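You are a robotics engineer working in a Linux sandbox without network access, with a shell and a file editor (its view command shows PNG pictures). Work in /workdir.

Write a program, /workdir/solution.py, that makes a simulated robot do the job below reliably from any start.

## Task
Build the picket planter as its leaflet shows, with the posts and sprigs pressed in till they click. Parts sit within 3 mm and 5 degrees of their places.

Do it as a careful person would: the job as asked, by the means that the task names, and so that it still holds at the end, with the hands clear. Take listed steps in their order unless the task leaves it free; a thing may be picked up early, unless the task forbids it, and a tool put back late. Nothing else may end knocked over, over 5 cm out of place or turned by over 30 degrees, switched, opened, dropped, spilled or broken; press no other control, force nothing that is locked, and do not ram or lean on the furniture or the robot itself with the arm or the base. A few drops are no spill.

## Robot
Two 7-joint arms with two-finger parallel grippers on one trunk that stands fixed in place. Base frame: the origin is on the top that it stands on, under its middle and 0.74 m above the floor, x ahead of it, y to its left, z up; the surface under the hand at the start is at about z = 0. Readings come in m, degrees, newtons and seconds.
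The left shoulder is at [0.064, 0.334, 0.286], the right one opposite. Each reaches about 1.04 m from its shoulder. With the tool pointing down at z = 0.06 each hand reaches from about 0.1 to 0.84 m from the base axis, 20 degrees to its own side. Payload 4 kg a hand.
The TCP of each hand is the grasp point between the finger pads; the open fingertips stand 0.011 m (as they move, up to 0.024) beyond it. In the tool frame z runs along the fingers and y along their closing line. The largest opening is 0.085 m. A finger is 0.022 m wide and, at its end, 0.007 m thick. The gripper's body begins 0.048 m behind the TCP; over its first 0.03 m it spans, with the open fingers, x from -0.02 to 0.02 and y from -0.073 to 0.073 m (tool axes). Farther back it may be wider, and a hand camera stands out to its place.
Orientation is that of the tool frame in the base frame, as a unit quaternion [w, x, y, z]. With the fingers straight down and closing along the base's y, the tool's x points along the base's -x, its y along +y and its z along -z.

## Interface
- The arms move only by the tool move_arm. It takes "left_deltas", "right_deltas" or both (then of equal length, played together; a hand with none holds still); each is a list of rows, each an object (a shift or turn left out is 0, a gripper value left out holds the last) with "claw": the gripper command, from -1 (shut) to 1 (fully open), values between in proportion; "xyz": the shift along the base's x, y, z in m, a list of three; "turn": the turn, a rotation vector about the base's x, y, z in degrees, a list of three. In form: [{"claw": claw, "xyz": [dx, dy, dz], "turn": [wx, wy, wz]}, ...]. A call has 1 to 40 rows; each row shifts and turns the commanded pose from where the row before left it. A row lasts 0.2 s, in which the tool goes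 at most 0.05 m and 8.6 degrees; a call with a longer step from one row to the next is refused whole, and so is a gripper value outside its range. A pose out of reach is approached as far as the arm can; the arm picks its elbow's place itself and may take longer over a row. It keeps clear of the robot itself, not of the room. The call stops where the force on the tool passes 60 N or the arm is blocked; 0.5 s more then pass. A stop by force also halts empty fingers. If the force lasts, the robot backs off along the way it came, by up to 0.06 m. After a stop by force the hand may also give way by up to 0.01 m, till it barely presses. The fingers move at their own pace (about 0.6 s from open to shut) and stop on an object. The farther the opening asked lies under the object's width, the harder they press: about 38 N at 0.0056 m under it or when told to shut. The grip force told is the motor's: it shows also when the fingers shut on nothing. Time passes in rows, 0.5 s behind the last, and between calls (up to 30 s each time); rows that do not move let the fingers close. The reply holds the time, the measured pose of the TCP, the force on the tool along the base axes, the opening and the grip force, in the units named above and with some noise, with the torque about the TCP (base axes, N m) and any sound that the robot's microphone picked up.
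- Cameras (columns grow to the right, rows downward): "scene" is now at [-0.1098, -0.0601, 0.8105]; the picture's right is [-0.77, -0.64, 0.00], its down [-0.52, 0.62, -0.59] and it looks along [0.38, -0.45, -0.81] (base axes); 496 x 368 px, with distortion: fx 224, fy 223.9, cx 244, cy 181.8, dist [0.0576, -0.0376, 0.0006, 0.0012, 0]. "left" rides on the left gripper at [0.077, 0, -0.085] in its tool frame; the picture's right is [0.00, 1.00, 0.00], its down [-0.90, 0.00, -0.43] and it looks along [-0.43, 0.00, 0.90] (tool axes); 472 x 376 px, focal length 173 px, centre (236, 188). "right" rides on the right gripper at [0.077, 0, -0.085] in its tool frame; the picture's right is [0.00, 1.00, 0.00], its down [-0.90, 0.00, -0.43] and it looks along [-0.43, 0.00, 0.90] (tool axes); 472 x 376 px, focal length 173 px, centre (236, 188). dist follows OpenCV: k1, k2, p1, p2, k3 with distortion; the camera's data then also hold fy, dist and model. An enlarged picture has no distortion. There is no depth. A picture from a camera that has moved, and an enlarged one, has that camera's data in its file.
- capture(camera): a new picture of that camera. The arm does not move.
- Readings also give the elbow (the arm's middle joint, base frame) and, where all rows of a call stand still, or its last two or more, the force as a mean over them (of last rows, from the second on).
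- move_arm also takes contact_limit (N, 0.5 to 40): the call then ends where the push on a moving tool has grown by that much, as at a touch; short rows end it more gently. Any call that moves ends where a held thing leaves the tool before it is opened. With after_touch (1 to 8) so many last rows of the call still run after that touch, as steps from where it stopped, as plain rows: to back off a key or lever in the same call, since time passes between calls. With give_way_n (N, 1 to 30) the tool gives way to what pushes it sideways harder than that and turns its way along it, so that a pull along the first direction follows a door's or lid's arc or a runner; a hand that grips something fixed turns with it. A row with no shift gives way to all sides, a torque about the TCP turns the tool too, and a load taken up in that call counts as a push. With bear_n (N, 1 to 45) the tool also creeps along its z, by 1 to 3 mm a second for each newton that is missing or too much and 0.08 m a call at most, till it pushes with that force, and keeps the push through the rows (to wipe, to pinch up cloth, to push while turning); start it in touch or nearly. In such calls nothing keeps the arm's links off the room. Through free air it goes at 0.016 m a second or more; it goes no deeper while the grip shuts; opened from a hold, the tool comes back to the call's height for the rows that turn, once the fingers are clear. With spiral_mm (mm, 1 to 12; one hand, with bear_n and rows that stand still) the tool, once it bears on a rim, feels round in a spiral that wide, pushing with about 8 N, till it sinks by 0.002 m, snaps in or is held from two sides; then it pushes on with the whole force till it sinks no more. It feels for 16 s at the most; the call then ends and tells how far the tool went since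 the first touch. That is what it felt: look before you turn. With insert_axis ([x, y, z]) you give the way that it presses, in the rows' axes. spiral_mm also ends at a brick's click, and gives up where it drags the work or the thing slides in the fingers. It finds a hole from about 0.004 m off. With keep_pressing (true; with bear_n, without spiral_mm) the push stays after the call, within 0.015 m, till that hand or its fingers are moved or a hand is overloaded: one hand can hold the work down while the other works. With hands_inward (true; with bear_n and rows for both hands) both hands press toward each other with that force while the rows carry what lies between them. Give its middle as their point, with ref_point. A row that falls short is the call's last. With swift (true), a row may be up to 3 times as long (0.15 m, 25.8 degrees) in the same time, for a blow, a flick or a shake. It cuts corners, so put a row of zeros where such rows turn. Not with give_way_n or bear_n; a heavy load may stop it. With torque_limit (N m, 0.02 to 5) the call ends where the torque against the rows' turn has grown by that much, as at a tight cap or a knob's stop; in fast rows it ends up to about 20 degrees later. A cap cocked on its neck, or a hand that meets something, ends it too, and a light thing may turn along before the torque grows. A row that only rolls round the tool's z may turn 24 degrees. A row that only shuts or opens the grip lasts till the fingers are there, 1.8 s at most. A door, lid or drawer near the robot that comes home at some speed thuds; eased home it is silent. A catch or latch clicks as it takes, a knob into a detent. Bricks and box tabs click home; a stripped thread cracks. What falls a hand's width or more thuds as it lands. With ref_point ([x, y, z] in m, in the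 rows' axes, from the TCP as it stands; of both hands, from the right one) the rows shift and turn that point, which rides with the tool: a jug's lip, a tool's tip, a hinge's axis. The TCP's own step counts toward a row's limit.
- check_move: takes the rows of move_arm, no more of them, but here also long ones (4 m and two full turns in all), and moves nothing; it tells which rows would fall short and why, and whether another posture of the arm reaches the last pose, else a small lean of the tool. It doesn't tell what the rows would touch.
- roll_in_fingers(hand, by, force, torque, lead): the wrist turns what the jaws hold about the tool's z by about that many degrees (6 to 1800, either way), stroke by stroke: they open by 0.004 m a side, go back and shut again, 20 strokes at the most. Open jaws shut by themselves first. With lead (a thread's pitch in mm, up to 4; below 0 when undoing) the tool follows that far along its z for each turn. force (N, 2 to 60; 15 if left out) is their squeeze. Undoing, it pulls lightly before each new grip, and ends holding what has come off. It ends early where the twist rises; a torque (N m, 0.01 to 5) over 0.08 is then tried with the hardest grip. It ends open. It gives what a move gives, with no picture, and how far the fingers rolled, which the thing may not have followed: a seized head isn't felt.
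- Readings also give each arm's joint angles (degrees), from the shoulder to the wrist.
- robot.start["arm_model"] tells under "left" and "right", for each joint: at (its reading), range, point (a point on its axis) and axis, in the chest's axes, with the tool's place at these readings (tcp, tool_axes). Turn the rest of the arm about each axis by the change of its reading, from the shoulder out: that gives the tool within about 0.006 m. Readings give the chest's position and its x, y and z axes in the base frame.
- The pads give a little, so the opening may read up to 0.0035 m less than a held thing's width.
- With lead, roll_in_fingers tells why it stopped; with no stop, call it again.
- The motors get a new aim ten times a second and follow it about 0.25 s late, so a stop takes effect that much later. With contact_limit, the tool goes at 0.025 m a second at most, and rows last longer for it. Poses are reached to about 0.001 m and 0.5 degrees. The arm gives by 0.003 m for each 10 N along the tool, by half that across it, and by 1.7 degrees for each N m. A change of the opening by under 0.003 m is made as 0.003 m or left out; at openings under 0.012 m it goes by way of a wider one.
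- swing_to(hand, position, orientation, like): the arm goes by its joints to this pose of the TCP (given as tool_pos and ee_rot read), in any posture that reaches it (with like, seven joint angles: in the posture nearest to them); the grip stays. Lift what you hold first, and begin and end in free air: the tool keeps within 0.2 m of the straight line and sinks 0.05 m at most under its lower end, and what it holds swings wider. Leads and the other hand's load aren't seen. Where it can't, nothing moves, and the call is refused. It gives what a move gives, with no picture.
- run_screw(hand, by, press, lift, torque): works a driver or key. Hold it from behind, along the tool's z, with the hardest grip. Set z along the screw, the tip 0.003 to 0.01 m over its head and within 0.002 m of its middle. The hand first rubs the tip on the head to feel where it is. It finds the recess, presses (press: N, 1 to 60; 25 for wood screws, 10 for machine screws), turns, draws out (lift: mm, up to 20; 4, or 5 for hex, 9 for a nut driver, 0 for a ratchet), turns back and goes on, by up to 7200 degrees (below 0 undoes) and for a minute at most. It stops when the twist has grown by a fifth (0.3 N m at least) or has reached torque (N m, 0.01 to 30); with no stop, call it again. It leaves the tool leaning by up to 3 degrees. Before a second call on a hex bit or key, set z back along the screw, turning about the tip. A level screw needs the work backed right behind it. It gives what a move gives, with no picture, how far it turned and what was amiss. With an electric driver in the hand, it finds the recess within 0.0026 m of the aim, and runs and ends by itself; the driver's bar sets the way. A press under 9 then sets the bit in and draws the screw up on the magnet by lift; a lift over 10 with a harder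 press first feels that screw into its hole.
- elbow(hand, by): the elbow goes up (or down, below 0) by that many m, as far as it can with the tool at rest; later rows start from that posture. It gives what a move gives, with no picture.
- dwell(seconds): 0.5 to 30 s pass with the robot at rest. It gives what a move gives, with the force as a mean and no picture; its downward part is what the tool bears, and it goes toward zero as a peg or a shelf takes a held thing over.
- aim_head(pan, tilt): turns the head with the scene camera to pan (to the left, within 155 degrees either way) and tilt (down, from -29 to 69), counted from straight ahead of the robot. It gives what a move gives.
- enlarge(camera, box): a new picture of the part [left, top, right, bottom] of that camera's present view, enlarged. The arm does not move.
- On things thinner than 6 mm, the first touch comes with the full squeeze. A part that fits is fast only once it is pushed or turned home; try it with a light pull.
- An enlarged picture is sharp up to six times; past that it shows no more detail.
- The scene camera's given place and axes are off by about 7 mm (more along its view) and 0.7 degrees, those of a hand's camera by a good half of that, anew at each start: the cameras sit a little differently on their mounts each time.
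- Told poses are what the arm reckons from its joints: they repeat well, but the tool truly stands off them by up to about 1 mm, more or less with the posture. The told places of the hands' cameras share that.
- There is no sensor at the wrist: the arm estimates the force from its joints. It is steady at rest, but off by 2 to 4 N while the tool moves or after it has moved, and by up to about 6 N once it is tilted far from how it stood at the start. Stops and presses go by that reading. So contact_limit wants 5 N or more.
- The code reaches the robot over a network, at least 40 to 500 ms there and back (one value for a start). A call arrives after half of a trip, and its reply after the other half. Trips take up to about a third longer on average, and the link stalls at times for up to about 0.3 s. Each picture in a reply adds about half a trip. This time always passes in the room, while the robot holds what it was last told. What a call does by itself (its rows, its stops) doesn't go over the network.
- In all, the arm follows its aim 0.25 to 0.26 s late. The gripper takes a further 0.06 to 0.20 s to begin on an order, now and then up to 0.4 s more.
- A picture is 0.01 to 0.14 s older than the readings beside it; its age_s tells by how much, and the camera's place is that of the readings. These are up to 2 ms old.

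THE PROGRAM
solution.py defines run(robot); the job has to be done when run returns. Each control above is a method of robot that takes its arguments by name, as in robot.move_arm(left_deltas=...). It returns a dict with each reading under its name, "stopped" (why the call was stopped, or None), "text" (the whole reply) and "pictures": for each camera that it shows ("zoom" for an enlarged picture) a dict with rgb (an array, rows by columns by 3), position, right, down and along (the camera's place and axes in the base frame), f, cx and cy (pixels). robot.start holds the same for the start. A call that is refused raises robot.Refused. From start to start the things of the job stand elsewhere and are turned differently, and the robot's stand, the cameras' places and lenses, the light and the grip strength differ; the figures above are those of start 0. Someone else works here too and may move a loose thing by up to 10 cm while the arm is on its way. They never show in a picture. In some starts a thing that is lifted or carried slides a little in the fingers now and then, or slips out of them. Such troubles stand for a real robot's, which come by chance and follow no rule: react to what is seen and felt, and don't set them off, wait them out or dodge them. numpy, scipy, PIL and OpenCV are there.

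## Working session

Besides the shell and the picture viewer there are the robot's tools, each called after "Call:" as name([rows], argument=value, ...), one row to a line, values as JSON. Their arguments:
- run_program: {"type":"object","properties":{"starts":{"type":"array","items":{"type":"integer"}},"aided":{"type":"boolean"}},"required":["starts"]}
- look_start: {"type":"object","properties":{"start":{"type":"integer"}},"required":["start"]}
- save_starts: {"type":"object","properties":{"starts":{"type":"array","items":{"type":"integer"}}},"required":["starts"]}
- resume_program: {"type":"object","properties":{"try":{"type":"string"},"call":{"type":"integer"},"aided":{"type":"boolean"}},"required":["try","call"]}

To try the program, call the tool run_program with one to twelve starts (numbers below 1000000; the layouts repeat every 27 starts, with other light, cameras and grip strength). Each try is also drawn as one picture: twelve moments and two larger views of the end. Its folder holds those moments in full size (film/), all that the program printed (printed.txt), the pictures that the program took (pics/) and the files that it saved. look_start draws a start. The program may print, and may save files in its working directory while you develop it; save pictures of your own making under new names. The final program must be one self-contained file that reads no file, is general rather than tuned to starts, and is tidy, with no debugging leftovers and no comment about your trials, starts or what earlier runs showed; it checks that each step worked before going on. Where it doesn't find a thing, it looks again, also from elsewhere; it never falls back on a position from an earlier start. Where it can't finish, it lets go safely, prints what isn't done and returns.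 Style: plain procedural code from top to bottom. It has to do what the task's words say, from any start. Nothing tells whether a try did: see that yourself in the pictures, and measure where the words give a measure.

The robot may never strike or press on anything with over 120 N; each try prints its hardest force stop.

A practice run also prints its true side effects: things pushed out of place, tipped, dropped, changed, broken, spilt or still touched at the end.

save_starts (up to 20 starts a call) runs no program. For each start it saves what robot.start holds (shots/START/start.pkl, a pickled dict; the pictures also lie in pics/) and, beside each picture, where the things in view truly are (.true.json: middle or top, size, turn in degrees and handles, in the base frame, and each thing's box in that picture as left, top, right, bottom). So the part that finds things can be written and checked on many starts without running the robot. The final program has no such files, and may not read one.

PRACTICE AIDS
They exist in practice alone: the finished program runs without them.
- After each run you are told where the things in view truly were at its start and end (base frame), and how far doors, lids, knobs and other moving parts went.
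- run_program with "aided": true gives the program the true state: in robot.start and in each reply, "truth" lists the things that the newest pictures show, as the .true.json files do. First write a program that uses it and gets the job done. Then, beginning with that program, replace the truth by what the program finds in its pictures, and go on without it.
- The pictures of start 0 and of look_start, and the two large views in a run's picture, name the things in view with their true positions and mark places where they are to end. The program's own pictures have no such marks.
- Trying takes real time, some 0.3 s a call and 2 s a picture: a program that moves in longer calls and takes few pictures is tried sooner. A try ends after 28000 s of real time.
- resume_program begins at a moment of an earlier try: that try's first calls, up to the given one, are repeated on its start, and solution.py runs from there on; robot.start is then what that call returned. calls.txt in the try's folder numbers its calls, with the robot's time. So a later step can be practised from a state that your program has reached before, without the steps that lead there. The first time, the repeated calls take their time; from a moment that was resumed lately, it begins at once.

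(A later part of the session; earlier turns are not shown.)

```bash
cd /workdir && sed -n 136,262p runs/029_start45/printed.txt | cut -c1-330
```

```text
PICK #355 t=832 real=1290 blossom Rl-105/26 cost 3.7 give 0.000 [ 126.8 -657.5    4.5] [66.6 63.  68.6]
  refit #360 blossom [ 125.9 -656.5    6.6] [70.6 60.4 72.1] 0.64 err [0.2 1.2 1.1] tilt 82/81
  refit #364 blossom [ 126.8 -656.9    6.2] [71.4 59.9 73.1] 0.66 err [1.2 0.7 0.2] tilt 82/82
  one view 0.73
PASS #369 t=878 real=1356 Lt-24/43
  grip #380 [-0.8 -0.6 -1. ] [-0.  -0.   0.1] True share 0.53 op 0.0045 err [0.9 1.4 0.3] tilt 77/77
SET #385 t=915 real=1410 10 Lt-24/43
   #388 swing_to REFUSED it found no way there; nothing moved [ 36.  34.  -6. 112.  78. -48. -78.] [ 49.  51.  28.  35. 138. -75. -29.]
  grip #397 [-0. -0.  0.] [ 0.  0. -0.] False share 0.31 op 0.0123 err [-37.5  41.3 -45.7] tilt 73/0
  aim [ 245.7 -364.2    0. ] [89.6  0.   0. ] to go [ -0.1  18.5 -99.8] [-0.   0.1  0. ]
Trouble: the blossom is not as it was in the fingers.
RECOVER #397 t=940 real=1460 left [0.2414, -0.4332, 0.3037] op 0.0123 gf 31 F [-0.2, -1.0, -2.4] M [-0.05, -0.07, 0.0] right [0.0337, -0.4474, 0.2841] op 0.0228 gf 0 F [0.5, -0.1, -0.3] M [-0.04, 0.13, -0.14]
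   #398 swing_to REFUSED it found no way there; nothing moved [ 88.  57.  36.  23. 158. -78.   5.] [ 53.   5.  11.  58.  96. -24.   4.]
   #402 swing_to REFUSED it found no way there; nothing moved [ 56.   2.  14.  60.  93. -22.   4.] [ 23. -15.   6.  69.  39.  41.   5.]
   #403 swing_to REFUSED it found no way there; nothing moved [ 56.   2.  14.  60.  93. -22.   4.] [40. -7. 10. 64. 66.  9.  5.]
STOCK #424 t=997 real=1584 base [ 244.6 -364.2    0. ] [89.9  0.   0. ] rack [ 357.2 -157.2    0. ] [3.7 0.  0. ] holder [ 265.5 -559.7    0. ] [0.2 0.  0. ] edge -0.734 missing []
      short [ 230.6 -594.8    7. ] [0. 0. 0.]
      short [ 327.  -629.8   28.2] [125.6  88.1 149.2]
      short [ 275.2 -572.1   38.8] [ 90.   81.2 153.3]
      short [ 500.2 -574.9   26.8] [ -47.3   88.2 -179. ]
SET #424 t=997 real=1584 10 Lt-24/43
   #428 swing_to REFUSED it found no way there; nothing moved [ 27.   5.  -9.  57. -63.  37.   3.] [  53.   40.  -12.   43. -122.   -6.    5.]
   #430 swing_to REFUSED it found no way there; nothing moved [ 33.  14. -10.  54. -77.  26.   3.] [  46.   31.  -11.   47. -107.    5.    5.]
  grip #440 [ 1.6 37.  12.3] [ 0.2  1.  11.8] True share 0.39 op 0.0141 err [-19.9  32.1 -35.6] tilt 73/12
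  aim [ 245.7 -363.9    0. ] [89.6  0.   0. ] to go [  -1.3   25.1 -107.7] [ 2.1 11.5 -0.4]
Trouble: the blossom can't be set in as it is held.
RECOVER #440 t=1053 real=1686 left [0.2406, -0.4341, 0.3043] op 0.0141 gf 32 F [-0.2, -1.3, -1.2] M [0.03, -0.2, 0.1] right [0.0957, -0.4938, 0.24] op 0.0228 gf 0 F [-2.4, -0.2, -1.6] M [-0.12, -0.22, -0.28]
   #441 swing_to REFUSED it found no way there; nothing moved [  78.   58.  -21.   21. -148.  -80.   -7.] [  50.   35.  -20.   32. -115.   -5.   -5.]
   #444 swing_to REFUSED it found no way there; nothing moved [  52.   36.  -21.   31. -116.  -12.   -6.] [  39.   26.  -19.   36. -101.   23.   -5.]
STOCK #462 t=1104 real=1792 base [ 246.4 -364.8    0. ] [89.4  0.   0. ] rack [ 358.7 -158.6    0. ] [3.6 0.  0. ] holder [ 265.6 -560.7    0. ] [0.1 0.  0. ] edge -0.734 missing []
      short [ 230.7 -595.8    7. ] [0. 0. 0.]
      short [ 327.  -631.8   26.9] [130.7  88.2 154.3]
      short [ 274.7 -573.7   36.4] [112.   83.6 174.8]
      short [ 497.7 -576.5   47.9] [ -46.7   79.6 -177.1]
PASS #462 t=1104 real=1793 Rl-90/26
  grip #469 [-0.  0.  0.] [0. 0. 0.] False share 0.16 op 0.0141 err [ 47.6 -19.1  14.5] tilt 23/58
Trouble: the blossom is not as it was in the fingers.
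RECOVER #469 t=1133 real=1836 left [0.3095, -0.1953, 0.272] op 0.0141 gf 32 F [-2.3, 1.9, -4.1] M [-0.62, -0.45, 0.02] right [0.3858, -0.3211, 0.2798] op 0.0261 gf 0 F [-0.2, -0.4, -1.3] M [0.24, -0.07, -0.04]
STOCK #484 t=1174 real=1929 base [ 245.5 -364.3    0. ] [89.7  0.   0. ] rack [ 358. -158.    0.] [3.7 0.  0. ] holder [ 266.  -559.7    0. ] [0.3 0.  0. ] edge -0.734 missing []
      short [ 231.2 -594.9    7. ] [0. 0. 0.]
      short [ 328.3 -630.3   27.2] [ 157.3   88.  -178.5]
      short [ 501.  -575.2   20.3] [132.3  83.7  -0.6]
      short [ 275.7 -573.5   35.8] [112.3  84.  175.6]
PASS #484 t=1174 real=1929 Rl-90/26
  grip #491 [-0.  0.  0.] [0. 0. 0.] False share 0.17 op 0.0141 err [51.7  5.3 10.6] tilt 39/63
Trouble: the blossom is not as it was in the fingers.
RECOVER #491 t=1204 real=1975 left [0.3996, -0.1934, 0.2576] op 0.0141 gf 32 F [-2.4, 0.6, -3.0] M [-0.26, -0.46, 0.13] right [0.4907, -0.3122, 0.2731] op 0.0261 gf 0 F [0.5, -2.4, -1.2] M [0.23, 0.03, -0.04]
STOCK #508 t=1250 real=2066 base [ 245.8 -364.6    0. ] [89.7  0.   0. ] rack [ 358.9 -157.1    0. ] [3.8 0.  0. ] holder [ 264.7 -560.4    0. ] [-0.2  0.   0. ] edge -0.734 missing []
      short [ 229.6 -595.3    7. ] [0. 0. 0.]
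      short [ 275.5 -575.4   37.1] [ 122.1   80.8 -174.3]
      short [ 326.7 -630.6   26.6] [-22.6  88.5   1.7]
      short [ 499.  -575.8   26.1] [-49.3  88.5 179.5]
LAY #508 t=1250 real=2066 left
   #520 move_arm t=1302 stopped=stopped in row 2 (left hand): touch 
   #521 move_arm t=1304 stopped=- thud
PICK #522 t=1305 real=2162 blossom Rt-36/43 cost 1.7 give 0.000 [ 152.6 -229.   114.5] [ 61.7  75.4 -84.7]
  refit #532 blossom [ 152.6 -229.   114.5] [ 61.7  75.4 -84.7] 0.18 err [-10.3 -13.6  99.4] tilt 80/89
Trouble: the blossom is not where it was.
RECOVER #532 t=1336 real=2190 left [0.3215, 0.3286, 0.664] op 0.0399 gf 0 F [-2.8, -0.9, -1.5] M [-0.06, -0.52, 0.13] right [0.0944, -0.1858, 0.2587] op 0.0261 gf 0 F [1.0, -1.4, -0.1] M [0.26, 0.35, -0.01]
STOCK #546 t=1364 real=2235 base [ 246.2 -364.9    0. ] [89.7  0.   0. ] rack [ 359.4 -158.     0. ] [3.8 0.  0. ] holder [ 266.2 -560.7    0. ] [0.1 0.  0. ] edge -0.734 missing []
      short [ 231.2 -595.7    7. ] [0. 0. 0.]
      short [ 500.9 -576.4   26.1] [-93.9  88.5 134.9]
      short [ 275.7 -572.4   38.8] [ 118.5   84.7 -178.5]
      short [ 326.9 -630.2   28.6] [-171.4   89.1 -147.4]
      blossom [ 154.3 -224.6    2.3] [-152.4   65.    68.1]
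PICK #546 t=1364 real=2240 blossom Ll-75/26 cost 2.5 give 0.000 [ 154.3 -224.6    2.3] [-152.4   65.    68.1]
  refit #550 blossom [ 156.4 -223.4    5.1] [-137.5   33.3   78.9] 0.59 err [1.2 0.4 1.3] tilt 80/81
  refit #556 blossom [ 155.5 -224.     3.8] [-138.    31.8   78.5] 0.51 err [0.9 0.2 0.8] tilt 80/80
  one view 0.43
PASS #561 t=1420 real=2297 Rt-12/43
  grip #568 [-0.2  2.4  0.8] [0.1 1.1 2.6] True share 0.57 op 0.0048 err [ 0.1 -0.5  0.6] tilt 51/51
SET #573 t=1458 real=2358 10 Rt-12/43
  grip #581 [-0.9 -0.   0.4] [0.  0.5 0.3] True share 0.54 op 0.0213 err [0.6 0.2 1.8] tilt 0/1
  aim [ 245.6 -364.4    0. ] [89.7  0.   0. ] to go [   0.5   20.  -100.3] [-0.4  0.5  0. ]
  grip #585 [ 1.2 -1.3  0.3] [ 0.  -0.5 -0.8] True share 0.62 op 0.0285 err [0.8 0.2 0.6] tilt 1/1
  aim [ 245.5 -364.5    0. ] [89.8  0.   0. ] to go [ -0.5  -0.4 -30.1] [ 0.4 -0.6  0. ]
   creep [ 0.8 -0.2  0.2] [-0.11  0.27 -0.05]
   creep [-0.8 -0.2  0.2] [ 0.22 -0.24 -0.11]
   #588 move_arm t=1504 stopped=stopped in row 18 (right hand): touch snap
PICK #591 t=1508 real=2465 short Rt-12/45 cost 0.9 give 0.000 [ 231.2 -595.7    7. ] [0. 0. 0.]
  refit #596 short [ 230.6 -595.3    8.4] [0.  0.  0.1] 0.86 err [ 0.7 -0.4  1.9] tilt 0/0
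  one view 0.83
SET #601 t=1533 real=2490 11 Rt-12/45
  grip #607 [ 1.6  0.3 -0.4] [-0.  -0.6  0.1] True share 0.66 op 0.0228 err [0.8 0.4 1.6] tilt 0/0
  aim [ 245.8 -363.7    0. ] [89.8  0.   0. ] to go [ 16.6  -8.7 -99.1] [-0.2  0.2 -0. ]
  grip #611 [-24.7  14.5   3.3] [1.  9.6 6.2] True share 0.48 op 0.0228 err [-12.   -2.4   3.2] tilt 1/12
  aim [ 245.5 -364.3    0. ] [90.  0.  0.] to go [ -3.2  -0.8 -30. ] [  2.1 -11.3   0.5]
   creep [ 0.8  0.2 -0.5] [ 0.18 -0.5  -0.03]
   creep [-0.6 -0.5  0.1] [-0.28  0.07 -0.13]
   #614 move_arm t=1568 stopped=stopped in row 5 (right hand): touch 
  grip #618 [-17.1  19.1   2.7] [0.9 6.8 7.4] True share 0.50 op 0.0228 err [-22.8  -1.4   3.2] tilt 11/11
  aim [ 245.6 -364.     0. ] [89.9  0.   0. ] to go [ -2.1   0.3 -30.8] [ -0.6 -10.5   0.5]
   creep [-0.3 -0.1 -0.3] [0.13 0.08 0.09]
   creep [ 0.1 -0.3  0.5] [ 0.01 -0.14  0.07]
   #621 move_arm t=1581 stopped=stopped in row 5 (right hand): touch 
  grip #625 [0. 0. 0.] [0. 0. 0.] False share 0.46 op 0.0228 err [-14.7   0.    0.2] tilt 14/0
  aim [ 245.6 -364.     0. ] [89.8  0.   0. ] to go [ -0.   -0.  -29.7] [0.1 0.3 0. ]
   creep [-0.4  0.3  0.1] [-0.09 -0.26 -0.  ]
   creep [ 0.1 -0.4 -0.1] [0.01 0.43 0.13]
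   #628 move_arm t=1595 stopped=stopped in row 5 (right hand): touch 
  grip #632 [-12.9   5.5   0.2] [0.2 4.7 2.8] True share 0.44 op 0.0228 err [-21.8  -2.9   0.5] tilt 13/6
  aim [ 245.6 -364.2    0. ] [89.8  0.   0. ] to go [ -2.5   1.6 -29.9] [ 0.9 -5.8  0.1]
   creep [-0.  -0.3  0.4] [-0.22  1.19 -0.11]
   creep [ 0.1 -0.2  3.9] [-0.22  1.19 -0.11]
  grip #639 [-6.8  7.8  0.1] [0.2 2.8 3.2] True share 0.49 op 0.0228 err [-21.1  -1.2  -0.4] tilt 14/5
  aim [ 245.6 -364.2    0. ] [89.8  0.   0. ] to go [ -1.4   0.1 -30.3] [-0.6 -4.5  0.1]
   creep [0.4 0.  3.8] [ 0.74  4.4  -0.07]
Trouble: the right hand did not get through: out of reach.
RECOVER #641 t=1622 real=2698 left [0.1561, -0.1761, 0.2231] op 0.0228 gf 0 F [0.4, -1.4, -4.2] M [-0.4, -0.01, -0.06] right [0.1951, -0.335, 0.2215] op 0.0225 gf 32 F [-0.9, -1.3, -0.4] M [0.08, 0.09, 0.02]
   #655 swing_to REFUSED it found no way there; nothing moved [-67. -17.  27. 112.   1.  77.  48.] [-89.   9. 122. 114.   4.  91. -93.]
   #657 swing_to REFUSED it found no way there; nothing moved [-81.  -3.  73. 113.   2.  84. -22.] [-89.   9. 122. 114.   4.  91. -93.]
   #658 swing_to REFUSED it found no way there; nothing moved [-81.  -3.  73. 113.   2.  84. -22.] [-84.   3.  98. 114.   3.  87. -58.]
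STOCK #672 t=1679 real=2816 base [ 237.1 -402.1    0. ] [107.8   0.    0. ] rack [ 360.  -157.5    0. ] [3.8 0.  0. ] holder [ 266.4 -564.1    0. ] [2. 0. 0.] edge -0.734 missing []
      short [ 501.  -576.6   28.1] [-48.6  87.1 179.9]
      short [ 327.9 -629.9   24.8] [ 8.3 86.3 32.1]
      short [ 275.2 -572.9   36.2] [113.1  84.9 175.7]
SET #672 t=1679 real=2817 12 Rt-12/45
  grip #679 [-8.3  9.7 -0. ] [0.2 3.3 3.3] True share 0.62 op 0.0219 err [1.1 0.6 1.3] tilt 5/5
  aim [ 236.7 -400.8    0. ] [107.7   0.    0. ] to go [  12.7   14.5 -100. ] [ 3.6 -3.3  0.1]
  grip #683 [-1.3  0.7 -0.2] [0.  0.8 0.1] True share 0.51 op 0.0219 err [0.8 0.3 1. ] tilt 1/1
  aim [ 236.7 -400.8    0. ] [107.7   0.    0. ] to go [  0.3  -1.1 -29.6] [ 0.8 -0.1  0. ]
   creep [0.3 0.4 0.6] [ 0.18 -0.14  0.01]
   creep [-0.7 -0.9 -0.7] [-0.12  0.24 -0.12]
   #686 move_arm t=1743 stopped=stopped in row 16 (right hand): touch snap
PICK #689 t=1747 real=2938 short Rt-108/45 cost 3.0 give 0.000 [ 327.9 -629.9   24.8] [ 8.3 86.3 32.1]
  refit #693 short [ 324.8 -633.    21.1] [14.6 86.8 36.6] 0.71 err [ 0.5  0.3 -0.4] tilt 91/87
  refit #696 short [ 327.4 -630.5   28.3] [111.   87.4 135.1] 0.60 err [1.9 0.1 0.8] tilt 91/92
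```

```bash
cd /workdir && wc -l parts/*.py && cat parts/70_hold.py parts/72_take.py
```

```text
    78 parts/00_head.py
    88 parts/10_kin.py
   216 parts/20_clear.py
   165 parts/30_move.py
   172 parts/40_cam.py
    86 parts/42_colour.py
   207 parts/44_fit.py
   159 parts/46_shapes.py
    72 parts/50_room.py
   264 parts/52_find.py
   150 parts/54_survey.py
   318 parts/60_plan.py
    61 parts/70_hold.py
   128 parts/72_take.py
   147 parts/74_set.py
    89 parts/80_main.py
  2400 total


# ---------------------------------------------------------------- looking at what a hand holds

def holding_hand(job):
    return next((hand for hand in HANDS if job["held"][hand]), None)


def held_frame(job, hand):
    return tool_pose(job, hand) @ job["held"][hand]["grip"]


def extent(kind, frame):
    return carry(frame, MODELS[kind]["balls"][:, :3])


def following(kind, before, after):
    """The move that takes a part from one frame to another by the least turn that its symmetry allows."""
    if kind in SPRIG_LEAVES:
        return pose(after[:3, 3], axes_along(after[:3, 2], before[:3, 0])) @ inverse(before)
    return max(after @ turns_of(kind) @ inverse(before), key=np.trace)


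def fit_held(job, hand, views, slack):
    """Fits the held part to the views. Mostly it can slide, and turn about the closing line. A sprig is a little squashed."""
    held, tool, frame = job["held"][hand], tool_pose(job, hand), held_frame(job, hand)
    pinch = carry(inverse(frame), carry(tool, (fingertip(held["grasp"]["width"]) - 0.01) * Z))
    basis = pose(carry(frame, pinch * [held["kind"] == "panel", 0, 1]), axes_along(frame[:3, 2], np.cross(tool[:3, 1], frame[:3, 2])))
    across, squash = basis[:3, 1] @ frame[:3, :3], (held["kind"] in SPRIG_LEAVES) * SPRIG_GIVE / (opening(job, hand) + SPRIG_GIVE)
    frame, share = fit_part(views, held["kind"], frame @ pose(rot=np.eye(3) - squash * np.outer(across, across)),
                            slack * np.array([4, 3, 4, 3, 5, 3]), basis, int(600 * slack ** 2))
    return pose(frame[:3, 3], axes_along(frame[:3, 2], frame[:3, 0])), share


def has_lost(job, hand):
    return opening(job, hand) < 0.4 * job["held"][hand]["grasp"]["width"]


def check_hold(job, hand):
    if has_lost(job, hand):
        raise Trouble(f"the {job['held'][hand]['kind']} has slipped out")


def measure_grip(job, hand, views, least=GOOD_FIT):
    """Works out from the views how the part sits in the fingers now; tells whether they show it well enough for that."""
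    check_hold(job, hand)
    frame, share = fit_held(job, hand, views, 1)
    if share < 0.6:
        far_frame, far_share = fit_held(job, hand, views, 3.5)
        if far_share > share + 0.1:
            frame, share = far_frame, far_share
    if share > least:
        job["held"][hand]["grip"] = inverse(tool_pose(job, hand)) @ frame
    return share > least


def watch(job, hand, points, avoid, screens):
    """Brings the other hand's camera to where it sees these points from the side that this hand's own camera can't judge."""
    side = unit(tool_pose(job, hand)[:3, 1] * [1, 1, 0])
    choices = outlooks(job, OTHER[hand], points, 0.27, toward=[0.7 * Z + side, 0.7 * Z - side], avoid=avoid, screens=screens)
    swing(job, OTHER[hand], [joints for _, joints in choices[:5]])


# ---------------------------------------------------------------- picking up, passing over and laying down

def refit(job, part, views, reach=10):
    """Fits a loose part to new views near where it was; gives the share of its edges that fit."""
    kind, frame = part["kind"], part["frame"]
    for view in views:
        view["hiders"] = placed_pieces(job["base"], planter_shape(job)["pieces"])
    if kind not in SPRIG_LEAVES:
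        tip = 1.5 if "slot" in part else 4
        frame, share = fit_shape(MODELS[kind]["shape"], frame, views, (reach, reach, tip, tip, tip, reach * 0.6), pose(carry(frame, MODELS[kind]["middle"])))
    elif is_upright(part):
        frame, share = fit_sprig(views, kind, frame, (6, 6, 4, 3, 3))
    else:
        frame, share = fit_lying(views, kind, frame, reach)
    if share > GOOD_FIT:
        part["frame"] = frame
    return share


def study(job, hand, part):
    """Looks closely at a part that lies, a little from its side; by this hand's camera if it can. Gives the view."""
    kind, middle = part["kind"], carry(part["frame"], MODELS[part["kind"]]["middle"])
    points, side = extent(kind, part["frame"]), axes_along(Z, part["frame"][:3, 2])[:, 1]
    side = side * np.sign(side @ ((0.3, job["edge"] + 0.6, 0) - middle))
    for camera in (hand, OTHER[hand]):
        park(job, OTHER[camera])
        choices = outlooks(job, camera, points, 0.22, toward=[Z + 0.55 * side], screens=obstacles(job, part)[1:])
        if choices:
            break
    swing(job, camera, [joints for _, joints in choices[:5]])
    view = close_up(job, camera, points, 0.04)
    if refit(job, part, [view], 14) < GOOD_FIT:
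        raise Trouble(f"the {kind} is not where it was")
    return view


def reach_in(job, hand, tool):
    """Brings the open fingers round a part, gently."""
    travel(job, hand, backed(tool, 0.035))
    glide(job, hand, tool, 0.003, contact_limit=7)
    if np.linalg.norm(tool_pose(job, hand)[:3, 3] - tool[:3, 3]) > 0.004:
        glide(job, hand, backed(tool, 0.07))
        raise Trouble("the fingers met something on their way to the part")


def take_hold(job, hand, kind, frame, grasp):
    set_fingers(job, hand, 0)
    if not 0.5 * grasp["width"] < opening(job, hand) < grasp["width"] + 0.005:
        set_fingers(job, hand, grasp["open"])
        glide(job, hand, backed(job["aim"][hand], 0.07))
        raise Trouble(f"the fingers did not shut on the {kind}")
    grip = inverse(tool_pose(job, hand)) @ frame
    job["held"][hand] = {"kind": kind, "grasp": grasp, "grip": shifted(grip, -carry(grip, grasp["pinch"]) * Y), "troubles": 0}


def let_go(job, hand, back=0.07):
    """Opens the fingers a little and draws them back along their length."""
    held, job["held"][hand] = job["held"][hand], None
    set_fingers(job, hand, held["grasp"]["open"] - 0.003)
    glide(job, hand, backed(job["aim"][hand], back), 0.015)


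def line_up(job, option, views):
    """Brings the open hand before the part and looks at it again; gives the tool pose at which to grasp it."""
    hand, part = option["hand"], option["part"]
    park(job, OTHER[hand])
    set_fingers(job, hand, option["grasp"]["open"])
    go_to(job, hand, option["way"], obstacles(job, part, option["give"]) + other_arm(job, hand))
    views.append(close_up(job, hand, extent(part["kind"], part["frame"]), 0.035))
    if refit(job, part, views, 8 if len(views) > 1 else 10) < GOOD_FIT or fit_share(part["kind"], part["frame"], views[-1]) < 0.75 * GOOD_FIT:
        raise Trouble(f"the {part['kind']} is not where it was")
    return following(part["kind"], option["frame"], part["frame"]) @ option["tool"]


def pick_up(job, option):
    part = option["part"]
    views = [] if is_upright(part) else [study(job, option["hand"], part)]
    for _ in range(3):
        if views:
            option = best_pick(job, part, option["ends"], (option["give"], option["give"] + 0.003)) or option
        hand, grasp = option["hand"], option["grasp"]
        job["failed"].append(option["tool"])
        tool = line_up(job, option, views)
        job["failed"].pop()
        if gaps(place_balls(tool, hand_balls(grasp["open"])), obstacles(job, part, option["give"] + 0.002)).min() > -0.0015:
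            break
    job["failed"].append(tool)
    reach_in(job, hand, tool)
    take_hold(job, hand, part["kind"], part["frame"], grasp)
    job["loose"] = [other for other in job["loose"] if other is not part]
    travel(job, hand, shifted(tool, 0.02 * Z), 0.005)
    travel(job, hand, shifted(tool, lift_for(part) * Z))
    check_hold(job, hand)
    job["failed"].pop()


def pass_over(job, giver, grasp):
    """The other hand takes the held part over, with this grasp."""
    taker, kind = OTHER[giver], job["held"][giver]["kind"]
    joints, planned, tool = plan_pass(job, giver, grasp)
    park(job, taker)
    swing(job, giver, [joints])
    before = held_frame(job, giver)
    tool = following(kind, planned, before) @ tool
    set_fingers(job, taker, grasp["open"])
    go_to(job, taker, [backed(tool, 0.08), tool])
    if not measure_grip(job, giver, [close_up(job, hand, extent(kind, before), 0.03) for hand in HANDS]):
        raise Trouble(f"the {kind} is not as it was in the fingers")
    frame = held_frame(job, giver)
    reach_in(job, taker, following(kind, before, frame) @ tool)
    take_hold(job, taker, kind, frame, grasp)
    let_go(job, giver)
    check_hold(job, taker)


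def lay_down(job, hand):
    """Lays the held part on a free spot of the table."""
    kind, option = job["held"][hand]["kind"], rest_option(job, hand)
    if option is None:
        raise Trouble(f"there is no free spot for the {kind}")
    park(job, OTHER[hand])
    go_to(job, hand, option["way"])
    if not glide(job, hand, shifted(option["tool"], 0.02 * Z), 0.005, contact_limit=7)["stopped"]:
        glide(job, hand, shifted(option["tool"], -0.003 * Z), 0.002, contact_limit=6)
    job["loose"].append({"kind": kind, "frame": held_frame(job, hand)})
    let_go(job, hand)
```

```bash
cd /workdir && cat parts/74_set.py parts/80_main.py
```

```text
# ---------------------------------------------------------------- setting parts in

ENTRY = {"post": POST_PEG, "panel": 0.084, **dict.fromkeys(SPRIG_LEAVES, SPRIG_PEG)}


def aim_points(job, hand, place):
    hole = carry(job["base"], PLACES[place][1][:3, 3] * [0.6, 0.6, 0] + 0.04 * Z)
    return np.vstack([extent(PLACES[place][0], held_frame(job, hand)), patch(hole, 0.07)])


def align(job, views, planter, place, hiders):
    """Corrects each view's camera by how it sees the planter round this place."""
    base = job["base"]
    for view in views:
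        seen, _ = fit_shape(planter, base, [view], (2.5, 2.5, 2.5, 0.15, 0.15, 0.3), base @ pose(PLACES[place][1][:3, 3] + 0.04 * Z), hiders, 150)
        view.update(frame=base @ inverse(seen) @ view["frame"], hiders=placed_pieces(base, planter["pieces"]))


def sight_part(job, hand, place, least=GOOD_FIT):
    """Sees the held part together with the planter, with both hands' cameras; tells whether the part was made out."""
    views = [close_up(job, camera, aim_points(job, hand, place)) for camera in (hand, OTHER[hand])]
    planter, hiders = planter_shape(job), placed_pieces(held_frame(job, hand), MODELS[PLACES[place][0]]["shape"]["pieces"])
    base, share = fit_shape(planter, job["base"], views, (5, 5, 1, 0.2, 0.2, 2), hiders=hiders, tries=500)
    if share < GOOD_FIT:
        raise Trouble("the planter is not where it was")
    job["base"] = levelled(base)
    align(job, views, planter, place, hiders)
    return measure_grip(job, hand, views, least)


def home_pose(job, hand, place):
    """The tool pose at which the held part is home."""
    kind, frame = PLACES[place]
    return following(kind, held_frame(job, hand), job["base"] @ frame) @ tool_pose(job, hand)


def press(job, hand):
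    """Pushes straight down, harder step by step, till the part clicks, slides in the fingers or the push is at its limit."""
    along = tool_pose(job, hand)[:3, 2]
    idle, height = force(job, hand)[2], tool_pose(job, hand)[2, 3]
    for _ in range(14):
        if job["clicked"] or force(job, hand)[2] - idle > 44 or tool_pose(job, hand)[2, 3] < height - 0.006:
            break
        if glide(job, hand, shifted(job["aim"][hand], -0.0008 * (Z + along * along[2])), 0.001)["stopped"]:
            break
    glide(job, hand, tool_pose(job, hand))


def hover(job, hand, place):
    """Brings the held part over its place, with the other hand looking on."""
    held = job["held"][hand]
    kind, screens = held["kind"], [solid for part in built_parts(job) for solid in part_solids(part)]
    for _ in range(3):
        option = place_option(job, hand, place, held["grasp"], obstacles(job), held["grip"])
        if option is None:
            break
        park(job, OTHER[hand])
        go_to(job, hand, option["way"])
        lowered = settle(job["arms"][hand], [joint_angles(job, hand)], option["tool"])[0][0]
        at_entry = extent(kind, shifted(option["tool"], (ENTRY[kind] + 0.009) * Z) @ held["grip"])
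        watch(job, hand, np.vstack([extent(kind, held_frame(job, hand)), at_entry, at_entry]),
              arm_solids(job["arms"][hand], lowered, carried_balls(job, hand)), screens)
        if not sight_part(job, hand, place):
            raise Trouble(f"the {kind} is not as it was in the fingers")
        if np.all(np.abs(pose_error(home_pose(job, hand, place), option["tool"])) < in_steps((9, 9, 9, 5, 5, 5))):
            return
    raise Trouble(f"the {kind} can't be set in as it is held")


def feel_for_hole(job, hand):
    """Lets a post that bears on the rim of its hole feel its way in."""
    command(job, "move_arm", **{hand + "_deltas": [{"xyz": [0, 0, 0]}] * 2}, bear_n=14, spiral_mm=3, insert_axis=[0, 0, -1])
    job["aim"][hand] = tool_pose(job, hand)


def lower_in(job, hand, place):
    """Lowers the part into its place; where it lands on a rim, lifts it, looks again and tries a little aside."""
    kind, home = PLACES[place][0], home_pose(job, hand, place)
    entry = ENTRY[kind] * Z
    travel(job, hand, shifted(home, max(hover_shift(job, place)[2], ENTRY[kind] + 0.015) * Z), 0.015)
    for attempt in range(6):
        travel(job, hand, shifted(home, entry + 0.009 * Z), 0.005, contact_limit=8)
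        sight_part(job, hand, place, 0.4)
        home = home_pose(job, hand, place)
        aside = 0.0013 * (attempt > 1) * turn(Z, 90 * attempt) @ X
        for height in (0.0055, 0.002):
            creep(job, hand, shifted(home, aside + entry + height * Z))
        if kind == "panel":
            glide(job, hand, shifted(home, aside + 0.008 * Z), 0.003, contact_limit=9)
        if kind != "panel" or tool_pose(job, hand)[2, 3] < home[2, 3] + 0.01:
            glide(job, hand, shifted(home, aside - 0.004 * Z), 0.0015, contact_limit=8)
        if kind == "post" and not job["clicked"] and tool_pose(job, hand)[2, 3] > home[2, 3] + 0.005:
            feel_for_hole(job, hand)
        if job["clicked"] or tool_pose(job, hand)[2, 3] < home[2, 3] + 0.005:
            return
        glide(job, hand, shifted(job["aim"][hand], (home[2, 3] + ENTRY[kind] + 0.013 - job["aim"][hand][2, 3]) * Z), 0.01)
    raise Trouble(f"the {kind} did not go in")


def press_from_above(job, place):
    """Presses a part home with the tips of the shut fingers."""
    option = press_option(job, place)
    if option is None:
        return
    hand = option["hand"]
    park(job, OTHER[hand])
    set_fingers(job, hand, 0)
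    go_to(job, hand, option["way"])
    glide(job, hand, option["way"][-1], 0.002, contact_limit=7)
    if PLACES[place][0] != "panel":
        press(job, hand)
    glide(job, hand, option["way"][0], 0.015)


def is_seated(job, place, proud=0.002):
    """Whether the hands' cameras see the part at its place, or no higher above it than `proud`."""
    kind, frame = PLACES[place]
    home, shape = job["base"] @ frame, MODELS[kind]["shape"]
    views = [close_up(job, camera, extent(kind, home), 0.03) for camera in HANDS]
    align(job, views, planter_shape(dict(job, built=[other for other in job["built"] if other != place])), place, placed_pieces(home, shape["pieces"]))
    seen, share = fit_part(views, kind, home, (2, 2, 8, 1.5, 4, 1.5), home)
    amiss = np.abs(extent(kind, seen) - extent(kind, home))
    return share > GOOD_FIT and amiss[:, 2].mean() < proud and amiss.max() < proud + 0.004


def set_in(job, hand, place):
    """Puts the held part into its place. A post or sprig is home once it has clicked, a panel once it is seen to be down."""
    kind = PLACES[place][0]
    hover(job, hand, place)
    job["clicked"] = False
    lower_in(job, hand, place)
    if kind != "panel":
        press(job, hand)
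        if not job["clicked"] and not is_seated(job, place, 0.007):
            glide(job, hand, shifted(job["aim"][hand], 0.06 * Z), 0.01)
            raise Trouble(f"the {kind} is not in its hole")
    job["built"].append(place)
    let_go(job, hand, 0.06)
    for _ in range(2):
        if is_seated(job, place) if kind == "panel" else job["clicked"]:
            return
        press_from_above(job, place)
    if not job["clicked"] and not is_seated(job, place):
        job["built"].remove(place)
        raise Trouble(f"the {kind} is not home")


# ---------------------------------------------------------------- the job

def open_places(job):
    """The places still to be filled in the leaflet's present step."""
    left = [place for place in range(len(PLACES)) if place not in job["built"]]
    return [place for place in left if PLACES[place][0] == PLACES[left[0]][0]]


def next_step(job):
    """Does one thing: picks a part up, passes it to the other hand, sets it in, or lays it down.

    Each trouble puts another place first, and counts against the present hold."""
    hand, places = holding_hand(job), np.roll(open_places(job), -job["troubles"]).tolist()
    if hand is None:
        pick_up(job, choose_pick(job, places[0]))
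        return
    held = job["held"][hand]
    for place in places if held["kind"] == PLACES[places[0]][0] and held["troubles"] < 4 else []:
        ends = [end for end in place_options(job, place) if end["hand"] != hand or end["grasp"] is not held["grasp"]]
        if held["grasp"]["final"] and (direct := place_option(job, hand, place, held["grasp"], obstacles(job), held["grip"])):
            ends.append(dict(direct, cost=direct["cost"] + 0.7 * held["troubles"]))
        route = best_route(held["kind"], [{"hand": hand, "grasp": held["grasp"], "cost": 0}], ends)
        if route:
            passes = route[2]
            pass_over(job, hand, passes[0]["grasp"]) if passes else set_in(job, hand, place)
            return
    lay_down(job, hand)


def draw_back(job, hand):
    """Gets a hand that is down among the things up into free air."""
    tool = job["aim"][hand] = tool_pose(job, hand)
    solids = obstacles(job) + other_arm(job, hand)
    if gaps(place_balls(tool, carried_balls(job, hand)), solids).min() < 0.005:
        glide(job, hand, shifted(tool, 0.1 * Z) if job["held"][hand] else backed(tool, 0.06), 0.005, contact_limit=15)


def recover(job):
    """After trouble: sees what the hands hold, and where everything is now."""
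    for hand in HANDS:
        if job["held"][hand] and has_lost(job, hand):
            job["held"][hand] = None
        draw_back(job, hand)
    survey_again(job)


def build(job):
    """Goes on step by step till the planter is built, or till too much has failed since the last part went in."""
    steps, shaken = 0, False
    while open_places(job) and job["troubles"] < 10 and steps < 40:
        count = len(job["built"])
        try:
            if shaken:
                recover(job)
            shaken = False
            next_step(job)
        except (Trouble, job["robot"].Refused) as trouble:
            print(f"Trouble: {trouble}.")
            job["troubles"], shaken = job["troubles"] + 1, True
            for held in filter(None, job["held"].values()):
                held["troubles"] += 1
        job["troubles"], steps = (0, 0) if len(job["built"]) > count else (job["troubles"], steps + 1)


def leave_off(job):
    """Lays down what a hand still holds, and takes both hands well away."""
    for hand in HANDS:
        try:
            draw_back(job, hand)
            if job["held"][hand] and not has_lost(job, hand):
                lay_down(job, hand)
            park(job, hand)
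        except (Trouble, job["robot"].Refused) as trouble:
            print(f"Trouble: {trouble}.")


def run(robot):
    job = new_job(robot)
    try:
        first_survey(job)
        build(job)
    except (Trouble, robot.Refused) as trouble:
        print(f"Trouble: {trouble}.")
    if job["base"] is not None:
        leave_off(job)
    left = [kind for place, (kind, _) in enumerate(PLACES) if place not in job["built"]]
    print("Not done, still to be set in: " + ", ".join(left) if left else "The planter is built.")
```

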